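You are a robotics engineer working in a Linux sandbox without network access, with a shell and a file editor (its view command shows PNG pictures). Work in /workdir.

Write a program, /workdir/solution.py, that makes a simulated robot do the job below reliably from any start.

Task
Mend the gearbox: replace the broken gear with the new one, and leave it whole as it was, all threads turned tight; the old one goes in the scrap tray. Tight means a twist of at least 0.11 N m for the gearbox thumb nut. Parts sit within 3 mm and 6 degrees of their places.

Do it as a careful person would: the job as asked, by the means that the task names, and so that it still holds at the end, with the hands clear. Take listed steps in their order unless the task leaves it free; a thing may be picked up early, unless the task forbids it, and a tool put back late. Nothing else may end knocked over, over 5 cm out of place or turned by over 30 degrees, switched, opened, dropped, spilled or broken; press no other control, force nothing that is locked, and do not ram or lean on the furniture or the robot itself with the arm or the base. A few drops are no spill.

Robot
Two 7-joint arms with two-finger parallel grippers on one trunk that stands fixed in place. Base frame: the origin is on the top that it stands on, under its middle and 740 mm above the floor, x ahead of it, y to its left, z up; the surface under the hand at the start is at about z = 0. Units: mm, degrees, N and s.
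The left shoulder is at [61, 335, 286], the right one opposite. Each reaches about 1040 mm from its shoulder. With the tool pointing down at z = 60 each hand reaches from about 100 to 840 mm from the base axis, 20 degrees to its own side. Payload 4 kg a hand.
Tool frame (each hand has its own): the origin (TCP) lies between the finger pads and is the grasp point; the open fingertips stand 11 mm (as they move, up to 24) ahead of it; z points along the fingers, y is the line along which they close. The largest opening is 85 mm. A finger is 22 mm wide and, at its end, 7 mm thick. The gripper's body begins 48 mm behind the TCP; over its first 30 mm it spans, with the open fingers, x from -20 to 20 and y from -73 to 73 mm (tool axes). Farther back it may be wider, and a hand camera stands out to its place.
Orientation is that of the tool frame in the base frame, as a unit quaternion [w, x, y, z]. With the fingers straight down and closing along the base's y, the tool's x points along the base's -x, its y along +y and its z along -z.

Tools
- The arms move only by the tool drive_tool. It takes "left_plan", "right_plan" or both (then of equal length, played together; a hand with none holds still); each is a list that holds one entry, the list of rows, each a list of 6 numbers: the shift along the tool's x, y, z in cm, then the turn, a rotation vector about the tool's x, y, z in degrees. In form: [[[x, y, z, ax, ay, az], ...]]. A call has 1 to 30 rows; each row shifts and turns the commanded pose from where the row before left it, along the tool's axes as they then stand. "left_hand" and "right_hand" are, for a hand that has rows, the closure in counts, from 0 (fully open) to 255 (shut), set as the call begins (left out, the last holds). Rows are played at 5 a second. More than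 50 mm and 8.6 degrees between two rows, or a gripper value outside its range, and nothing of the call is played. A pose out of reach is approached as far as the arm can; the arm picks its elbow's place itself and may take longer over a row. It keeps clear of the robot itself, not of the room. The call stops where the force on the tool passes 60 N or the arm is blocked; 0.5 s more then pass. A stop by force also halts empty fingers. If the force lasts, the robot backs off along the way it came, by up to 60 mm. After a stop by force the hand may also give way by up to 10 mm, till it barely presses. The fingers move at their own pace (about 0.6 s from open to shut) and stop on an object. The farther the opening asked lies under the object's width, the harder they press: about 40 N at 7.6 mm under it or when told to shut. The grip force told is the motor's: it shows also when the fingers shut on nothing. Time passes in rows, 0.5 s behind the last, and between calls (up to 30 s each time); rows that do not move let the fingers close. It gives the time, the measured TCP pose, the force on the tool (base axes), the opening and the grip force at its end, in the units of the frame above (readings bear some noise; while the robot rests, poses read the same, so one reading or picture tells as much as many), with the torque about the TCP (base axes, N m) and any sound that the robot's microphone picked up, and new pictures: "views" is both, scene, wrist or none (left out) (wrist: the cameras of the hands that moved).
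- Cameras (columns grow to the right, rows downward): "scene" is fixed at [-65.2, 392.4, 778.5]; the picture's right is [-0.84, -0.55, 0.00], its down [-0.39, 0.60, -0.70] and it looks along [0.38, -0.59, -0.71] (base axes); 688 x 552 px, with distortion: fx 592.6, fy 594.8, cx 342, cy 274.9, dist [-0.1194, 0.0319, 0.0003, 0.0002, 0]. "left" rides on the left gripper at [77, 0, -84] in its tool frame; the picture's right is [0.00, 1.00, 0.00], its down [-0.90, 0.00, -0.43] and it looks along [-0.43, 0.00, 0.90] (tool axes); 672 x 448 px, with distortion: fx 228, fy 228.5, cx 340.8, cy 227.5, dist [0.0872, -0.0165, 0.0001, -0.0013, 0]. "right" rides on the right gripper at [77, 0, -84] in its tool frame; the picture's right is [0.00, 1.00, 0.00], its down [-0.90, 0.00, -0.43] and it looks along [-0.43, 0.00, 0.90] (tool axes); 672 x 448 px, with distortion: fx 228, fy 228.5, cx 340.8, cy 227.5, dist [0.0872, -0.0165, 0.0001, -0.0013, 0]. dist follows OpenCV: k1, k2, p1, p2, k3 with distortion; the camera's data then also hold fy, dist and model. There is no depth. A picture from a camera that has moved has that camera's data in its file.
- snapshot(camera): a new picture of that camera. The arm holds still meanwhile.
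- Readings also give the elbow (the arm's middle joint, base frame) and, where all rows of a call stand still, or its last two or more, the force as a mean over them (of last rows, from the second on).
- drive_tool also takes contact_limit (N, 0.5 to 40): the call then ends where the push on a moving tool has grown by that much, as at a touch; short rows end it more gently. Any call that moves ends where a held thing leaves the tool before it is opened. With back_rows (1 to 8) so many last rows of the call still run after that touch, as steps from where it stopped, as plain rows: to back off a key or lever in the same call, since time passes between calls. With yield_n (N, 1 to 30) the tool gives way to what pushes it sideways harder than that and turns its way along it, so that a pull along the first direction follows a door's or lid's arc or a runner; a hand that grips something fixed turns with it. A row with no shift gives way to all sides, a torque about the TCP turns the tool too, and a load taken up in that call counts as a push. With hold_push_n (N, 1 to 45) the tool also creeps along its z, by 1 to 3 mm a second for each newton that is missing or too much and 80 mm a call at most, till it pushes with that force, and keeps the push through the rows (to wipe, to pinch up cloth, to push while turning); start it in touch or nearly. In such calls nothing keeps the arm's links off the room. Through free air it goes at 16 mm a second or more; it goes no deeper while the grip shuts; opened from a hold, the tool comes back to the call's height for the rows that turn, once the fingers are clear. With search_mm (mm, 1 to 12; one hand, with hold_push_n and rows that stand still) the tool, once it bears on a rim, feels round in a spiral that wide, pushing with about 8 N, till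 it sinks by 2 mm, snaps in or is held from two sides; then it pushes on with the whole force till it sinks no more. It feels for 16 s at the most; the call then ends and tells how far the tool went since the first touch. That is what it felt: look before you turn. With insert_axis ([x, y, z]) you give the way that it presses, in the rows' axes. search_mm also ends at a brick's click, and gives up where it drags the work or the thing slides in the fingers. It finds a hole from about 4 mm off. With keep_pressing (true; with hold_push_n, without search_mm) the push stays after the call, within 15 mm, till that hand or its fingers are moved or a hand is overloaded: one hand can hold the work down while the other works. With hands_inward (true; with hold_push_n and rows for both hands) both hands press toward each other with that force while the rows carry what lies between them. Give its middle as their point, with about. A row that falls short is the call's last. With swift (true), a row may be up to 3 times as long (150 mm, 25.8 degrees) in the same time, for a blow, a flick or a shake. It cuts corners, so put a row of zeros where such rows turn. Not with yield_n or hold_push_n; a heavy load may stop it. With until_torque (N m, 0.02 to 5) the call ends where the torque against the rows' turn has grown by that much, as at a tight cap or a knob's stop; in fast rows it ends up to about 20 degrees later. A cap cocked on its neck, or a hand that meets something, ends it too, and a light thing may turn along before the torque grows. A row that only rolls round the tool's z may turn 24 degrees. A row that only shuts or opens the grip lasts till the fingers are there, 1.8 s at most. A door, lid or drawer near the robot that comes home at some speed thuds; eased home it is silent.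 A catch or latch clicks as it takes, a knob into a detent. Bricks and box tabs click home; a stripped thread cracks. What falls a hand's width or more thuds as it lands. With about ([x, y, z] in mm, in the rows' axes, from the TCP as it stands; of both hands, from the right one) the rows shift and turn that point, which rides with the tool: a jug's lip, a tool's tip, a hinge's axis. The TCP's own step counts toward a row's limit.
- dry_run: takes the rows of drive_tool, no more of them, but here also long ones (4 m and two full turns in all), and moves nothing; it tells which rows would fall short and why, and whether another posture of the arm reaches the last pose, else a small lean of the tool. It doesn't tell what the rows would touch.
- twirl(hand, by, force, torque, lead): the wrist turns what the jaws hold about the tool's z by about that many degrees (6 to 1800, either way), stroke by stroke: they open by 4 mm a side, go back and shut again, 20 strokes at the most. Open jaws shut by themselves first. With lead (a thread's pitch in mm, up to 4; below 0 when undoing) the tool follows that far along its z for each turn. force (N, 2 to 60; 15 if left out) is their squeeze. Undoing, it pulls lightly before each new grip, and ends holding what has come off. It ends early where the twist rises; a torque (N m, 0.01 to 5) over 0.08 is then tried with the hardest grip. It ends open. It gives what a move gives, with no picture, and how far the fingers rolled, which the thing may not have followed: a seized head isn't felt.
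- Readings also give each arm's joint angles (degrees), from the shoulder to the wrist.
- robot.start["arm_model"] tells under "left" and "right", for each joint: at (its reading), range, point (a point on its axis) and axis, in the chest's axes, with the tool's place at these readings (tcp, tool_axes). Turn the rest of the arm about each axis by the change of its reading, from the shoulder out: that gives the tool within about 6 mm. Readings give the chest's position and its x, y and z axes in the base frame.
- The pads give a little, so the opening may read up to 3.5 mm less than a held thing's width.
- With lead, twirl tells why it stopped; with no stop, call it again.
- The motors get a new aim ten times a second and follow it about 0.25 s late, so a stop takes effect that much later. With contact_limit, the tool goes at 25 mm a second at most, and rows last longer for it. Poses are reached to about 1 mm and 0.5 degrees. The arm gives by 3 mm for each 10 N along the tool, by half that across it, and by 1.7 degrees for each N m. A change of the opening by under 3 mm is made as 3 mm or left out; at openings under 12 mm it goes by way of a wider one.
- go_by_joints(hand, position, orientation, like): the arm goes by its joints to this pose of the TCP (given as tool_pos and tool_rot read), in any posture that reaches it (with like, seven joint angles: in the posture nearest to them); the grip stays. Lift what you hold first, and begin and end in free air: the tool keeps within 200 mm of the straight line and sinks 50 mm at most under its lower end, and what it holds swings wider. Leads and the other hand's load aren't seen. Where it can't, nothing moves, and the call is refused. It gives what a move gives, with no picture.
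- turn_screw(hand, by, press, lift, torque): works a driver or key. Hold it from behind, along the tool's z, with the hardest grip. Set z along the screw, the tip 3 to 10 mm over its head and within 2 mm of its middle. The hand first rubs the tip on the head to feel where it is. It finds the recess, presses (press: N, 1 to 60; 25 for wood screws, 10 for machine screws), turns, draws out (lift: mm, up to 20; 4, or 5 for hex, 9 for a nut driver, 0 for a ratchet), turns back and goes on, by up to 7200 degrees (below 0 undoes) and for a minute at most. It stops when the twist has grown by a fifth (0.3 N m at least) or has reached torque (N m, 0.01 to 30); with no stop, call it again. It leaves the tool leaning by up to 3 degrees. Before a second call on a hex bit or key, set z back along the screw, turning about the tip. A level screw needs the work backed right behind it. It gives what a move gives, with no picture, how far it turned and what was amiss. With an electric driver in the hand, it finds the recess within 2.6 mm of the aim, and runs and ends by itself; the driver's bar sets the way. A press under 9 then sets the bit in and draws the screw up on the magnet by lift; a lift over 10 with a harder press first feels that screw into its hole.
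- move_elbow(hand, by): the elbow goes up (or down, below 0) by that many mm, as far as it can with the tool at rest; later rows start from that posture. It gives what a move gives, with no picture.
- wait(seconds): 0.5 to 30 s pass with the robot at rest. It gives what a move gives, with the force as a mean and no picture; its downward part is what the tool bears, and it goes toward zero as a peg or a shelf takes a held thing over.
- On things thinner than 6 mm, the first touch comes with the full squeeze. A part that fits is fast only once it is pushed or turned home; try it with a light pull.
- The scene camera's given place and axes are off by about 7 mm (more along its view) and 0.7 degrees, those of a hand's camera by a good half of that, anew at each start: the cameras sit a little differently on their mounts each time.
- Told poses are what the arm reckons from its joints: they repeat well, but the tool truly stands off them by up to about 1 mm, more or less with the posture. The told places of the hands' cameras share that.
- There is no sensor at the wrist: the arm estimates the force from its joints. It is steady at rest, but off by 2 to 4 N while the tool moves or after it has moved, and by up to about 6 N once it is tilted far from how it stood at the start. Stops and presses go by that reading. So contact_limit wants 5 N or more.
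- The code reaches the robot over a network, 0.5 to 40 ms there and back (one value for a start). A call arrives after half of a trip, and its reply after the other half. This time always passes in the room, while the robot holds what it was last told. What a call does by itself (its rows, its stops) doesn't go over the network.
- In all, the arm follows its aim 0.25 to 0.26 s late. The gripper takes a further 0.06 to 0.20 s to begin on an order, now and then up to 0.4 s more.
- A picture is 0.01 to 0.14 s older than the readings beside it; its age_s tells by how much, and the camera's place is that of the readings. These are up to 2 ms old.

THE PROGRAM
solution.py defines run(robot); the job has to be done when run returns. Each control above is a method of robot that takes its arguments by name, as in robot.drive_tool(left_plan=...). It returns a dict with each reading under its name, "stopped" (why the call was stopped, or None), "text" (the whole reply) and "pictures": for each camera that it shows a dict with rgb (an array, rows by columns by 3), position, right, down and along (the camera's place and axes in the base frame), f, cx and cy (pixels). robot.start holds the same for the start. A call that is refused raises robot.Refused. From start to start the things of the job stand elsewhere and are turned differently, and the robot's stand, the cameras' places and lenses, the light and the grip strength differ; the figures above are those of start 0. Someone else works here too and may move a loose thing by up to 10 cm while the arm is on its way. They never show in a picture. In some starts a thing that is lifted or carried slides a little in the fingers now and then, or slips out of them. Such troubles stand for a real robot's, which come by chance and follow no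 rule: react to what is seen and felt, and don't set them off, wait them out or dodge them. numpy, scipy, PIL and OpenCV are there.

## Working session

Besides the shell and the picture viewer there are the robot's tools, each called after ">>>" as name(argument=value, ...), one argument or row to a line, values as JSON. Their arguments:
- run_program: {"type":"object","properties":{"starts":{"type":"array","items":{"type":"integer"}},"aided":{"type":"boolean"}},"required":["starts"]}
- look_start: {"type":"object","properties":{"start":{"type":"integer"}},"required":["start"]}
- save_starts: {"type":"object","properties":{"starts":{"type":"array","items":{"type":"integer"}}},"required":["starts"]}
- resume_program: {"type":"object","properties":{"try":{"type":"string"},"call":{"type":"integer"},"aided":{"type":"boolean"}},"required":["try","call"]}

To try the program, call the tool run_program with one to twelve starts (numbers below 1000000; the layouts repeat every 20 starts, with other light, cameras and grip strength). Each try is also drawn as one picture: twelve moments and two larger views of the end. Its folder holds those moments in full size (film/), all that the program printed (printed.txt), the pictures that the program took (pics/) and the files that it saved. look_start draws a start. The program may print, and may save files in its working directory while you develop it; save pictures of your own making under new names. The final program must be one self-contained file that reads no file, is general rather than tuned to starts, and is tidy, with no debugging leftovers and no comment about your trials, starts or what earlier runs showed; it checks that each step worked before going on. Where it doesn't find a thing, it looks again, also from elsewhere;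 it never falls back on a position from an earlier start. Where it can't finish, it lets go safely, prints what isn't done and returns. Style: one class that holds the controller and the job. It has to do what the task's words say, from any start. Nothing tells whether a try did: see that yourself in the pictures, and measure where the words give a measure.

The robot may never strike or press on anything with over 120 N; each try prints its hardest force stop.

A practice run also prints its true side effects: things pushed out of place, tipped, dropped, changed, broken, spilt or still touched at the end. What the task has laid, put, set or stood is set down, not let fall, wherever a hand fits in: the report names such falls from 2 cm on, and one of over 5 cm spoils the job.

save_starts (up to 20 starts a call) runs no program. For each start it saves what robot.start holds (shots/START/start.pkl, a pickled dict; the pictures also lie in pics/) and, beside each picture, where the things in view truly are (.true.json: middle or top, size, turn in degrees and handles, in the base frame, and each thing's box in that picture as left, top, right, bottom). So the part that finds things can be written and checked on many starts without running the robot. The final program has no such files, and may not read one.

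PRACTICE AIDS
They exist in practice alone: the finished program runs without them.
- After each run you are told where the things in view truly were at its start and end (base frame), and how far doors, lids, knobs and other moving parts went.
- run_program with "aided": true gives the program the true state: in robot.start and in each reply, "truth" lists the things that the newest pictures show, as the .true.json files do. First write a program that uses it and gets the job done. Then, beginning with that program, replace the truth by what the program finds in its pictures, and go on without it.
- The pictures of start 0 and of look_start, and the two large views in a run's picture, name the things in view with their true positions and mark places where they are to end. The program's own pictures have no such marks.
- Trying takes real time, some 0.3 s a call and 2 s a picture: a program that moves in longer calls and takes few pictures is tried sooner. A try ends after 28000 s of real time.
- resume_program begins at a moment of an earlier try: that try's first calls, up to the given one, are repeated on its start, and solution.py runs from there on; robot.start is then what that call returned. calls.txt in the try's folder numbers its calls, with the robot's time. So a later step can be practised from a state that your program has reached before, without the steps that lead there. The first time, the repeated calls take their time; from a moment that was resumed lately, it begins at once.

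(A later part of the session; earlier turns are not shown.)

```bash
cd /workdir; cat dev/part_vision.py
```

```text
"""Mend the gearbox: strip it, scrap the broken gear, fit the new one and build it up again.

Everything is found with the hand cameras, by fitting the edges of simple part models to the
pictures. A pose is a pair (position, rotation matrix); a part's origin is its middle.
Units: mm, degrees, N and N m.
"""
from contextlib import suppress
from itertools import chain
from types import SimpleNamespace

import cv2
import numpy as np
from scipy import ndimage
from scipy.spatial.transform import Rotation

UP = np.array([0.0, 0.0, 1.0])
LEVEL = np.eye(3)
FLIP = np.diag([1.0, -1.0, -1.0])
STILL = [0.0] * 6
SIDE = {"left": 1, "right": -1}
REACH = (235, 715)  # of a hand that points down, from its arm's foot
CAMERA = np.array([77.0, 0.0, -84.0])
LEAN = (-33, 55)  # how far the tool can lean, camera down and camera up, close to the table
LEANING_REACH = 550  # where the arm can lean it that far
SHUT, OPEN = 0, 85
TIGHT = 0.14  # the 0.11 N m asked for, plus what the torque reading may be off
HOLE_PITCH = 12.7
CELL = 2.5
TABLE = np.stack(np.meshgrid(np.arange(0, 620, CELL), np.arange(-480, 480, CELL), [0.0],
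                             indexing="ij"), -1)[:, :, 0]

# A colour is a stretch of (log red/green, log green/blue), relative to the table, with a tolerance.
BEIGE = ((0.0, -0.01), (0.01, 0.03), 0.045)
GREY = ((-0.06, -0.10), (-0.08, -0.14), 0.05)
GREEN = ((-0.30, 0.12), (-0.55, 0.28), 0.14)
RED = ((0.45, -0.08), (1.2, -0.26), 0.2)
BRASS = ((0.14, 0.48), (0.32, 0.9), 0.085)
YELLOW = ((0.10, 0.68), (0.12, 1.3), 0.06)
BROWN = ((0.11, 0.10), (0.15, 0.18), 0.06)


# ---------------------------------------------------------------- geometry

def unit(v):
    return v / np.maximum(np.linalg.norm(v, axis=-1, keepdims=True), 1e-9)


def turn(vector):
    return Rotation.from_rotvec(vector, degrees=True).as_matrix()


def turn_of(rot):
    return Rotation.from_matrix(rot).as_rotvec(degrees=True)


def heading(v):
    return np.degrees(np.arctan2(v[1], v[0]))


def tilt_of(rot):
    return np.degrees(np.arccos(np.clip(rot[2, 2], -1, 1)))


def apart(a, b):
    """Distance seen from above."""
    return np.linalg.norm((np.asarray(a)[..., :2] - np.asarray(b)[..., :2]), axis=-1)


def placed(pose, points):
    return points @ pose[1].T + pose[0]


def compose(pose, inner):
    return placed(pose, inner[0]), pose[1] @ inner[1]


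def relative(pose, other):
    return (other[0] - pose[0]) @ pose[1], pose[1].T @ other[1]


def at_height(pose, z):
    return np.r_[pose[0][:2], z], pose[1]


def pointing(yaw, lean=0.0):
    """A tool rotation with the fingers down. At yaw 0 the camera is on the robot's side of them;
    lean raises the camera."""
    return turn(UP * yaw) @ np.diag([-1.0, 1.0, -1.0]) @ turn([0, lean, 0])


def yaw_of(rot):
    return heading(rot[:, 1]) - 90


def after_row(pose, row):
    return compose(pose, (10 * np.array(row[:3]), turn(row[3:])))


def grid(reach, step, axes=LEVEL[:2]):
    """Shifts on a grid that is spanned by some axes."""
    n = int(np.ceil(reach / step))
    return (np.indices([2 * n + 1] * len(axes)).reshape(len(axes), -1).T - n) * step @ axes


# ---------------------------------------------------------------- part models

def circle(radius, z, x=0.0, y=0.0):
    """Edge points, each with a short tangent."""
    a = np.linspace(0, 2 * np.pi, max(8, int(2.5 * radius)), endpoint=False)
    c, s, span = np.cos(a), np.sin(a), min(1.1, radius / 5)
    return np.c_[x + radius * c, y + radius * s, z + 0 * a, -s * span, c * span, 0 * a]


def line(a, b, gap=3.0):
    n = max(1, int(np.linalg.norm(b - a) / gap))
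    return np.c_[a + (np.arange(n)[:, None] + 0.5) / n * (b - a), np.tile(unit(b - a), (n, 1))]


def outline(radius, z, stretch):
    if not stretch:
        return circle(radius, z)
    signs = np.array([[1, 1, 1], [-1, 1, 1], [-1, -1, 1], [1, -1, 1]])
    corners = signs * [radius + stretch, radius, z]
    return np.vstack([line(corners[i - 1], corners[i]) for i in range(4)])


def radial(part, points):
    """Distance from a part's axis; its contours are circles, or rectangles for a long part."""
    x, y = points[..., 0], points[..., 1]
    return np.maximum(abs(x) - part.stretch, abs(y)) if part.stretch else np.hypot(x, y)


def inside(part, points, skin=0.3):
    r, z = radial(part, points), points[..., 2]
    return np.any([(r > inner + skin if inner else True) & (r < outer - skin) & (z > low + skin)
                   & (z < high - skin) for inner, outer, low, high in part.rings], axis=0)


def model(colour, rings, holes=(), stretch=0.0, spins=(0,), **handling):
    """A part as a stack of rings (inner radius, outer radius, from, to) with holes
    (radius, z, x, y). spins are the turns about its axis that are worth trying."""
    rings = np.array(rings, float)
    half = rings[:, 3].max() / 2
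    rings[:, 2:] -= half
    edges = [outline(r, z, stretch) for ring in rings for r in ring[:2] if r for z in ring[2:]]
    edges += [circle(r, z - half, *at) for r, z, *at in holes]
    part = SimpleNamespace(colour=colour, rings=rings, stretch=stretch, half=half, spins=spins,
                           radius=rings[:, 1].max(), edges=np.vstack(edges), **handling)
    box = [part.radius + stretch, part.radius, half]
    cloud = np.random.default_rng(0).uniform(-1, 1, (2000, 3)) * box
    part.body = cloud[inside(part, cloud, 1.0)][:50]
    return part


def bolt_circle(count, spread, radius, faces):
    angles = np.linspace(0, 2 * np.pi, count, endpoint=False)
    return [(radius, z, spread * np.cos(a), spread * np.sin(a)) for a in angles for z in faces]


def gear(colour, rings, width, along):
    holes = [(2.3, 0), (2.3, 36)] + bolt_circle(8, 18, 3, rings[1][2:])
    return model(colour, rings, holes, spins=range(0, 45, 5), sure=0.2, width=width, opening=34,
                 hold=33, seat=(along, 0, 40))


def thumb_nut(along):
    return model(BRASS, [(0, 6.5, 0, 3), (0, 11.1, 3, 12)], [(2, 0), (2, 12)], sure=0.27,
                 width=22.3, opening=40, hold=20, seat=(along, 0, 66))


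# sure: the score from which a part counts as seen; width: between the pads; opening: to come down
# around it; hold: TCP above its middle; seat: its middle in the gearbox, whose x axis points to
# the handwheel's end.
STEP_GEAR = [(0, 7, 0, 5), (0, 29.2, 5, 10), (0, 10.2, 10, 26), (0, 6.8, 26, 36)]
PINION_HOLE = (5.2, 10, 3 * HOLE_PITCH, 0)  # counted several times: it alone tells the ends apart
PLATE_HOLES = 4 * [PINION_HOLE] + [(1.8, 10, i * HOLE_PITCH, j * HOLE_PITCH) for i in range(-8, 9)
                                   for j in (-1, 0, 1) if (i, j) != (3, 0)]
PARTS = {
    "handwheel": model(RED, [(0, 8.7, 0, 13.5), (19.2, 22.9, 11.7, 21), (0, 20, 13.5, 16.5)],
                       bolt_circle(6, 13, 2.9, (13.5, 16.5)), spins=range(0, 60, 6),
                       sure=0.3, width=47.9, opening=64, hold=19.5, seat=(3 * HOLE_PITCH, 0, 73.5)),
    "near nut": thumb_nut(7 * HOLE_PITCH),
    "far nut": thumb_nut(-7 * HOLE_PITCH),
    "top plate": model(GREEN, [(0, 22, 0, 10)], PLATE_HOLES, stretch=86,
                       spins=(-2, 0, 2, 178, 180, 182), sure=0.25, width=44, opening=60, hold=19,
                       seat=(0, 0, 55)),
    "yellow gear": gear(YELLOW, [(0, 6.7, 0, 18), (0, 29.2, 18, 22.5), (0, 7.8, 22.5, 36)], 15.8,
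                        -3 * HOLE_PITCH),
    "broken gear": gear(BROWN, STEP_GEAR, 14, 0),
    "new gear": gear(BRASS, STEP_GEAR, 14, 0),
    "scrap tray": model(GREY, [(0, 48, 0, 3.5), (47, 49, 0, 24)], stretch=5,
                        spins=range(0, 180, 6), sure=0.4, seat=None),
}
NUTS = ("near nut", "far nut")
UPTURNED_PLATE = model(GREEN, [(0, 22, 0, 1.5), (20.5, 22, 1.5, 10)],
                       [(r, 1.5, x, y) for r, _, x, y in PLATE_HOLES], 86, PARTS["top plate"].spins)
UPTURNED_PLATE.body = PARTS["top plate"].body
# What never comes off the gearbox: middle along it, half length, half width and top.
GEARBOX = [(0, 137, 14, 2), (0, 114, 49, 22), (-3 * HOLE_PITCH, 3, 3, 68), (0, 3, 3, 68),
           (3 * HOLE_PITCH, 9, 9, 77), (-7 * HOLE_PITCH, 6, 6, 69), (7 * HOLE_PITCH, 6, 6, 69)]


def resting(part, rot):
    """Height of a part's middle above what it lies on."""
    return -(part.edges[:, :3] @ rot[2]).min()


def visible_edges(part, pose, eye):
    """Points and tangents (base frame) of the edges that a part shows to an eye."""
    place, rot = pose
    eye = (eye - place) @ rot
    edges = [part.edges]
    if not part.stretch:
        side = unit(np.cross(UP, eye))
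        edges += [line(side * r + UP * low, side * r + UP * high)
                  for _, outer, low, high in part.rings for r in (outer, -outer)]
    edges = np.vstack(edges)
    points = edges[:, None, :3]
    rays = points + unit(eye - points) * np.geomspace(0.8, 60, 22)[:, None]
    edges = edges[~inside(part, rays).any(1)]
    return edges[:, :3] @ rot.T + place, edges[:, 3:] @ rot.T


# ---------------------------------------------------------------- pictures

def make_view(picture, tool, opening, error):
    """An undistorted picture with its edge maps. error is the camera's mounting error
    (shift and turn in its own axes), shared by all views of that camera."""
    lens = np.array([[picture["f"], 0, picture["cx"]],
                     [0, picture.get("fy", picture["f"]), picture["cy"]], [0, 0, 1]])
    rows, columns = picture["rgb"].shape[:2]
    u, v = cv2.initUndistortRectifyMap(lens, np.array(picture.get("dist", [0.0] * 5), float), None,
                                       lens, (columns, rows), cv2.CV_32FC1)
    rgb = cv2.remap(picture["rgb"], u, v, cv2.INTER_CUBIC, borderMode=cv2.BORDER_REPLICATE)
    rgb = cv2.GaussianBlur(rgb.astype(np.float32), (0, 0), 0.7)
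    view = SimpleNamespace(
        lens=lens, error=error, tool=tool, opening=opening, tints={},
        place=np.array(picture["position"], float),
        axes=np.array([picture["right"], picture["down"], picture["along"]], float).T)
    clear = ((u > 2) & (u < columns - 3) & (v > 2) & (v < rows - 3)).astype(np.float32)
    stages = []
    for corners in hand_blocks(opening):
        hull = cv2.convexHull(project(view, placed(tool, corners)).astype(np.int32))
        stages.append(cv2.fillConvexPoly(clear, hull, 0).copy())
    view.clear = np.dstack([stages[0], stages[-1]])
    log = np.log(rgb + 12)
    view.tone = 2 * log - log.mean(2, keepdims=True)
    view.chroma = -np.diff(np.log(rgb + 4), axis=2)
    du, dv = (cv2.Sobel(view.tone, -1, *order, scale=1 / 8) for order in ((1, 0), (0, 1)))
    uu, vv, uv = (cv2.GaussianBlur(m.sum(2), (0, 0), 0.5) for m in (du * du, dv * dv, du * dv))
    view.busy = cv2.GaussianBlur(uu + vv, (0, 0), 2.5)
    scale = 1.3 / (uu + vv + view.busy / 2 + 0.04 ** 2)
    view.edges = cv2.GaussianBlur(np.dstack([(vv - uu) * scale, -2 * uv * scale]), (0, 0), 0.8)
    return view


def fingertip(opening):
    """How far the fingertips stand ahead of the TCP."""
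    return 24.3 - 13.3 * (max(opening - 10, 0) / 75) ** 2.7


def hand_blocks(opening):
    """Corners (tool frame) of convex blocks that cover the gripper: its body, then the fingers."""
    def slab(x, y, z):
        return [(i, j, z) for i in (-x, x) for j in y]

    inner, tip = opening / 2, fingertip(opening)
    blocks = [slab(21, (-45, 45), -52) + slab(35, (-45, 45), -80)]
    for side in (-1, 1):
        knuckle = side * np.array([inner, inner + 26])
        blocks.append(slab(11.5, side * np.array([inner, inner + 8]), tip + 0.5)
                      + slab(11.5, knuckle, tip - 35))
        blocks.append(slab(16, knuckle, tip - 36) + slab(19, side * np.array([12, 72]), -68))
    return [np.array(block) for block in blocks]


def camera(view):
    return view.place + view.axes @ view.error[:3], view.axes @ turn(view.error[3:])


def project(view, points):
    eye, axes = camera(view)
    q = (points - eye) @ (axes @ view.lens.T)
    return np.where(q[..., 2:] > 1, q[..., :2] / np.maximum(q[..., 2:], 1), -9.0)


def sample(image, pixels):
    flat = pixels.reshape(-1, 2).astype(np.float32)
    padded = np.pad(flat, ((0, -len(flat) % 512 or 512), (0, 0))).reshape(-1, 512, 2)
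    values = cv2.remap(image, padded, None, cv2.INTER_LINEAR).reshape(-1, *image.shape[2:])
    return values[:len(flat)].reshape(*pixels.shape[:-1], *image.shape[2:])


def in_sight(view, points, pixels):
    """1 where points are in the picture and clear of the gripper; fingers hide nothing between them."""
    clear = sample(view.clear, pixels)
    between = abs((points - view.tool[0]) @ view.tool[1][:, 1]) < view.opening / 2 + 1
    return np.where(between, clear[..., 0], clear[..., 1])


def likeness(chroma, colour):
    a, b = np.array(colour[0]), np.array(colour[1])
    t = np.clip((chroma - a) @ (b - a) / ((b - a) @ (b - a)), 0, 1)
    miss = np.linalg.norm(chroma - a - t[..., None] * (b - a), axis=-1)
    return (1 / (1 + (miss / colour[2]) ** 4)).astype(np.float32)


def tinted(view, colour):
    """How much each pixel of a view looks like a colour."""
    if colour not in view.tints:
        view.tints[colour] = cv2.dilate(likeness(view.chroma, colour), np.ones((3, 3)))
    return view.tints[colour]


def scores(views, part, pose, shifts):
    """How well edges and colour bear out a part at a pose, for each of some shifts of it."""
    total, weight = 0.0, 0.0
    body = placed(pose, part.body)
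    for view in views:
        points, tangents = visible_edges(part, pose, camera(view)[0])
        t = unit(project(view, points + tangents) - project(view, points))
        direction = np.c_[t[:, 0] ** 2 - t[:, 1] ** 2, 2 * t[:, 0] * t[:, 1]]
        pixels = project(view, points + shifts[:, None])
        clear = in_sight(view, points + shifts[:, None], pixels)
        tint = tinted(view, part.colour)
        edge = (sample(view.edges, pixels) * direction).sum(2) * (0.3 + 0.7 * sample(tint, pixels))
        edge = (edge * clear).mean(1)
        pixels = project(view, body + shifts[:, None])
        shown = in_sight(view, body + shifts[:, None], pixels)
        colour = (sample(tint, pixels) * shown).sum(1) / (shown.sum(1) + 1)
        total = total + edge * np.minimum(1, 0.25 + 1.25 * colour)
        weight = weight + clear.mean(1)
    return total / np.maximum(weight, max(0.6, len(views) - 1))


def slide(views, part, pose, reach, axes=LEVEL[:2]):
    """The best-scoring shift of a pose within reach: (score, pose)."""
    step = 1.5 * min(np.linalg.norm(v.place - pose[0]) / v.lens[0, 0] for v in views)
    shifts = grid(reach, max(step, reach / 12), axes)
    found = scores(views, part, pose, shifts)
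    return found.max(), (pose[0] + shifts[found.argmax()], pose[1])


def best(results):
    return max(results, key=lambda result: result[0])


def spin(views, part, pose, reach):
    """Like slide, but the part may also be turned about its own axis."""
    return best(slide(views, part, (pose[0], pose[1] @ turn(UP * a)), reach) for a in part.spins)


def edge_offsets(view, part, pose, reach):
    """For each model edge point: the point, how its pixel moves across the edge per mm,
    how many pixels off the nearest picture edge lies, and a weight."""
    eye, axes = camera(view)
    points, tangents = visible_edges(part, pose, eye)
    pixels = project(view, points)
    t = project(view, points + tangents) - pixels
    normal = unit(t)[:, ::-1] * [1, -1]
    steps = np.arange(-reach - 1, reach + 1.1, 0.5)
    across = pixels[:, None] + steps[:, None] * normal[:, None]
    profile = sum(sample(view.tone, across + k * t[:, None]) for k in (-1, 0, 1)) / 3
    slope = np.linalg.norm(profile[:, 2:] - profile[:, :-2], axis=2)
    a, b, c, steps = slope[:, :-2], slope[:, 1:-1], slope[:, 2:], steps[2:-2]
    merit = ((b >= a) & (b > c)) * np.sqrt(b) * np.exp(-(steps / reach) ** 2)
    peak = np.arange(len(points)), merit.argmax(1)
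    a, b, c = a[peak], b[peak], c[peak]
    found = (merit[peak] > 0) & (in_sight(view, points, pixels) > 0.99)
    offset = steps[peak[1]] + 0.25 * (a - c) / np.minimum(a - 2 * b + c, -1e-6)
    q = (points - eye) @ axes
    m = normal * np.diag(view.lens)[:2] / q[:, 2:]
    gain = np.c_[m, -(m * q[:, :2]).sum(1) / q[:, 2]] @ axes.T
    return points, gain, offset * found, found * b * b / (b * b + 0.12 ** 2)


def fit(views, part, pose, freedom, frame=LEVEL, mount=None):
    """Refine a pose on the picture edges: (score, pose). freedom says how far it may be off in
    shift and turn along the axes of frame. With mount, the camera's mounting error is fitted too."""
    place, rot = pose
    spread = np.r_[freedom, mount or []]
    moved = np.r_[np.zeros(6), views[0].error if mount else []]
    for reach in (3.5, 3, 2.5, 2, 1.5, 1.5):
        table = []
        for view in views:
            points, gain, offset, weight = edge_offsets(view, part, (place, rot), reach)
            columns = [gain @ frame, np.radians(np.cross(points - place, gain)) @ frame]
            if mount:
                eye, axes = camera(view)
                columns += [-gain @ axes, -np.radians(np.cross(points - eye, gain)) @ axes]
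            table.append(np.column_stack([*columns, offset, weight]))
        table = np.vstack(table)
        gain, offset, weight = table[:, :-2], table[:, -2], table[:, -1]
        step = np.zeros(len(spread))
        for _ in range(5):
            trust = weight / (1 + ((offset - gain @ step) / (0.6 * reach)) ** 2) ** 2
            step = np.linalg.solve(gain.T * trust @ gain + np.diag(spread ** -2.0),
                                   gain.T * trust @ offset - moved / spread ** 2)
        moved = moved + step
        place, rot = place + frame @ step[:3], turn(frame @ step[3:6]) @ rot
        if mount:
            views[0].error[:] = moved[6:]
    return scores(views, part, (place, rot), np.zeros((1, 3)))[0], (place, rot)


def colour_spots(views, part, floor, allowed):
    """Poses on the table grid where a patch of the part's size and colour lies, best first."""
    points = TABLE + UP * (floor + part.half)[..., None]
    seen = sum(sample(v.clear[..., 1], project(v, points)) for v in views)
    tint = sum(sample(tinted(v, part.colour) * v.clear[..., 1], project(v, points)) for v in views)
    tint = (tint + 0.003) / (seen + 0.01)
    n = int((1.5 * part.radius + part.stretch + 10) / CELL)
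    patch = np.dstack([*np.mgrid[-n:n + 1, -n:n + 1] * CELL, np.zeros((2 * n + 1,) * 2)])
    yaws = np.arange(0, 180, 4) if part.stretch else [0]
    response = []
    for yaw in yaws:
        r = radial(part, patch @ turn(UP * yaw))
        core, ring = r < part.radius, (r > part.radius + 4) & (r < part.radius + 12)
        response.append(cv2.filter2D(tint, -1, core / core.sum() - 0.6 * ring / ring.sum()))
    top = np.max(response, 0) * allowed
    peaks = np.argwhere((top == ndimage.maximum_filter(top, 11)) & (top > 0.2))
    peaks = sorted(map(tuple, peaks), key=lambda cell: -top[cell])
    return [(points[cell], turn(UP * yaws[np.argmax([r[cell] for r in response])])) for cell in peaks]


def tumbles():
    """Rotations that point a part's axis every way."""
    for tilt in np.linspace(0, 180, 15):
        for bearing in np.linspace(0, 360, int(26 * np.sin(np.radians(tilt))) + 1, endpoint=False):
            yield turn(UP * bearing) @ turn([0, tilt, 0])


def tips():
    """Rotations of a long part that rests on something with one end or one side."""
    return [turn([0, end, 0]) @ turn([side, 0, 0])
            for side in range(-60, 61, 15) for end in range(-24, 25, 6)]


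def align(views, part, pose, freedom):
    """Bring a rough pose onto the picture edges: (score, pose)."""
    if not part.stretch:
        pose = slide(views, part, pose, 10)[1]
    return fit(views, part, spin(views, part, pose, 12 if part.stretch else 4)[1], freedom)


def tumbled_guesses(views, part, place, rot):
    """Likely poses of a part that lies about a place in any way. They are picked in one view,
    where a wrong height does no harm, and moved along its line of sight to suit the others."""
    ways = [rot @ r for r in tips()] if part.stretch else list(tumbles())
    lying = [(place + UP * (resting(part, r) - part.half), r) for r in ways]
    sketch = SimpleNamespace(**{**vars(part), "edges": part.edges[::len(part.edges) // 200 + 1]})
    for view in views:
        ranked = [slide([view], sketch, pose, 4 + part.radius / 3) for pose in lying]
        for _, pose in sorted(ranked, key=lambda result: -result[0])[:3]:
            if part.stretch:
                pose = align([view], part, pose, [4, 4, 8, 6, 6, 4])[1]
            yield slide(views, part, pose, 30, unit(pose[0] - camera(view)[0])[None])[1]


def locate(views, part, floor, allowed, tumbled=False):
    """The best (score, pose) of a loose part on the table grid's allowed cells. floor holds the
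    height of what it would lie on; only a tumbled part is tried in other ways than upright."""
    found = [(0.0, None)]
    for place, rot in colour_spots(views, part, floor, allowed)[:2 if part.stretch > 50 else 4]:
        flat = [4, 4, 8 if place[2] > part.half else 0.2, 0.1, 0.1, 4]
        found.append(align(views, part, (place, rot), flat))
        if tumbled and not part.stretch:
            found.append(align(views, part, (place, rot @ FLIP), flat))
        if tumbled:
            for guess in tumbled_guesses(views, part, place, rot):
                score, pose = align(views, part, guess, [4, 4, 4, 6, 6, 4])
                found.append((0.9 * score * (pose[0][2] > resting(part, pose[1]) - 3), pose))
    return best(found)


def shows_collar(view, place):
    """Whether a nut that lies flat is upside down: its collar draws an arc on a smooth face."""
    a = np.radians(heading(camera(view)[0] - place) + np.linspace(-60, 60, 15))
    arcs = np.linspace(4.5, 8.5, 9)[:, None, None] * np.c_[np.cos(a), np.sin(a), 0 * a]
    profile = sample(view.tone, project(view, place + UP * 6 + arcs)).mean((1, 2))
    return abs(profile - np.linspace(profile[0], profile[-1], 9)).max() > 0.045
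```

```bash
cd /workdir; cat dev/part_dev.py; cat dev/x0.py dev/x_drop.py dev/x_all.py; ls runs | tail -20
```

```text
# ================================================================ development only
import pickle, time, traceback, os
np.set_printoptions(precision=1, suppress=True, linewidth=220)
_LOG = open("log.txt", "w", buffering=1)
_TN = {'handwheel':'red handwheel','near nut':'gearbox thumb nut','far nut':'gearbox thumb nut','top plate':'green top plate','yellow gear':'yellow gear','broken gear':'broken gear','new gear':'new gear','scrap tray':'scrap tray'}
_print = print
def log(*a): _print(*a, file=_LOG)
def print(*a): _print('[%.0f]' % _M.reply.get('time', 0), *a); log('PRINT', *a)
def _fp(p): return None if p is None else '%s h%.1f t%.0f' % (p[0], heading(p[1][:, 0]), tilt_of(p[1]))
class _Proxy:
    def __init__(s, r): s.r = r; s.start = r.start; s.Refused = r.Refused; s.n = 0; s.k = 0; s.truth = []
    def __getattr__(s, name):
        def call(**k):
            s.n += 1
            try: res = getattr(s.r, name)(**k)
            except Exception as e: log('#%d' % s.n, name, 'REFUSED', e); raise
            m = _M; h = m.hand
            if name == 'snapshot':
                s.k += 1; s.truth = [t for t in res.get('truth') or [] if 'centre' in t]
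                pic = dict(res['pictures'][h]); pic['rgb'] = cv2.imencode('.png', pic['rgb'])[1]
                pickle.dump({'pic': pic, 'truth': s.truth, 'pose': m.measured(), 'hand': h, 'w': m.read('grip_width'), 'err': m.mount_errors[h].copy(), 'white': m.whites.get(h), 'places': dict(m.places), 'box': m.boxes.get(h), 'held': m.held, 'hold': m.hold}, open('v_%03d.pkl' % s.k, 'wb'))
                log('#%d' % s.n, 'snap', s.k)
            elif name == 'dry_run':
                if 'every row' not in res['text']: log('#%d' % s.n, 'dry', res['text'][:200])
            else:
                R = Rotation.from_quat(np.roll(res[h + '_tool_rot'], -1)).as_matrix()
                rows = k.get(h + '_plan', [[]])[0]
                if 'twist' in [f.name for f in traceback.extract_stack()]: return res
                log('#%d %.1f' % (s.n, res['time']), [f.name for f in traceback.extract_stack()[:-1] if f.name not in ('drive','_d')][-1][:6], h[0], len(rows), np.array(res[h + '_tool_pos']), 'y%.1f t%.0f' % ((yaw_of(R) + 180) % 360 - 180, 180 - tilt_of(R)), 'F', np.array(res[h + '_ft_force']), 'w', res[h + '_grip_width'], 'el%.0f' % res[h + '_elbow'][2], {a: b for a, b in k.items() if 'plan' not in a and name == 'drive_tool'} or '', (res['stopped'] or '')[:90].replace('stopped in ', '').replace('the force on the tool changed by as much as was asked', 'CONTACT'), *[l for l in res['text'].split('\n') if l.startswith('heard') or 'short' in l])
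            return res
        return call
def _truth(name, near):
    c = [t for t in _M.robot.truth if t['name'] == _TN[name]]
    if not c: return ''
    t = min(c, key=lambda t: apart(t['centre'], near)); return 'TRUE %s y%s t%s' % (t['centre'], t['yaw'], t['tilt'])
def _wrap(name, show):
    f = getattr(GearboxMender, name)
    def g(s, *a, **k):
        t0 = time.process_time(); r = f(s, *a, **k); log('   >', name, show(s, a, r), 'cpu %.1f' % (time.process_time() - t0)); return r
    g.__name__ = name; setattr(GearboxMender, name, g)
_wrap('inspect', lambda s, a, r: '%s %s %s' % (a[0], _fp(r), _truth(a[0], r[0] if r else a[1])))
_wrap('spot', lambda s, a, r: '%s %.2f %s' % (a[1], r[0], _fp(r[1])))
_wrap('check_hold', lambda s, a, r: '%s %s %s lean %.1f at %s %s' % (s.held, r, s.hold[0], s.held_lean(), compose(s.measured(), s.hold)[0], _truth(s.held, s.aim[0])))
_wrap('twist', lambda s, a, r: '%.3f' % r)
_wrap('free_spots', lambda s, a, r: '%s %s' % (a[0], _fp(r[0])))
_wrap('measure_gearbox', lambda s, a, r: '%s %s %s' % (_fp(s.boxes[s.hand]), s.mount_errors[s.hand], _truth('top plate', [0, 0])))
_fit = fit
def fit(views, part, pose, *a, **k):
    r = _fit(views, part, pose, *a, **k); who = traceback.extract_stack()[-2].name
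    if who not in ('locate', 'align'): log('     fit', who, '%.2f' % r[0], _fp(r[1]))
    return r
_persist = GearboxMender.persist
def _p(s, step, name):
    log('=====', step.__name__, name, 'call', s.robot.n)
    pickle.dump({k: v for k, v in s.__dict__.items() if k not in ('robot', 'troubles', 'reply')}, open('state_%s_%s.pkl' % (step.__name__, name.replace(' ', '_')), 'wb'))
    return _persist(s, step, name)
GearboxMender.persist = _p
def run(robot):
    global _M
    _M = GearboxMender(_Proxy(robot))
    try: _dev(_M)
    except Exception: print(traceback.format_exc())
def _dev(m): m.mend()

def _load(m, path):
    m.__dict__.update(pickle.load(open(path, 'rb')))
    m.aim = m.measured()

# dev only: lets go of carried parts at random moments to exercise the recovery
_drive = GearboxMender.drive
_state = {'rng': None, 'armed': False}
def _rng(s):
    if _state['rng'] is None: _state['rng'] = np.random.default_rng(_SEED + int(abs(1000 * sum(s.mount_errors['right']) ** 2 + 10 * s.robot.start['right_tool_pos'][0])))
    return _state['rng']
def _d(s, rows, opening=None, **o):
    rng = _rng(s); st = [f.name for f in traceback.extract_stack()]
    if s.held and 'travel' in st and len(rows) > 3 and _state['armed'] and (len(rows) > 8 or rng.random() < 0.25):
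        _state['armed'] = False; k = int(rng.integers(1, len(rows) - 1))
        _drive(s, rows[:k], opening, **o); name = s.held
        log('DROP', name, s.aim[0]); _state['drop'] = s.aim[0]
        w = s.read('grip_width'); s.held = None
        _drive(s, rows[k:k + 2], min(85, w + 25)); s.held = name
        return _drive(s, [STILL], SHUT)
    return _drive(s, rows, opening, **o)
GearboxMender.drive = _d
def _try(m, step, name, drop=True):
    _state['armed'] = drop; _state['drop'] = None; t = m.reply['time']; ok = False
    global print
    old = print; said = []
    def print(*a): said.append(a[0].split(': ')[-1][:22]); log('PRINT', *a)
    seen = []; f = GearboxMender.find
    def g(s, n, *a):
        r = f(s, n, *a)
        if _state['drop'] is not None and n == name: seen.append('%s t%.0f' % (r[0].round().astype(int), tilt_of(r[1])))
        return r
    GearboxMender.find = g
    try: m.persist(step, name); ok = True
    except Exception as e: said += ["", repr(e)]; log(traceback.format_exc())
    GearboxMender.find = f; print = old
    if drop or not ok: print('OK' if ok else 'FAIL', step.__name__, name, 'landed', seen[:1], said[1:])
    return ok
_SEED = 0
def _dev(m):
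    m.survey()
    covers = ["handwheel", *NUTS, "top plate", "yellow gear"]
    steps = ([(m.strip, name) for name in covers] + [(m.scrap, "broken gear")] + [(m.mount, name) for name in ["new gear", *reversed(covers)]])
    for step, name in steps:
        if not _try(m, step, name, name != 'top plate'): break
    m.withdraw()
029_start3
029_start4
029_start5
030_start0
030_start14
030_start2
030_start3
030_start4
030_start7
031_start3
032_start3
033_start3
034_start3
035_start14
036_start0
036_start11
036_start13
036_start15
036_start2
036_start6
```

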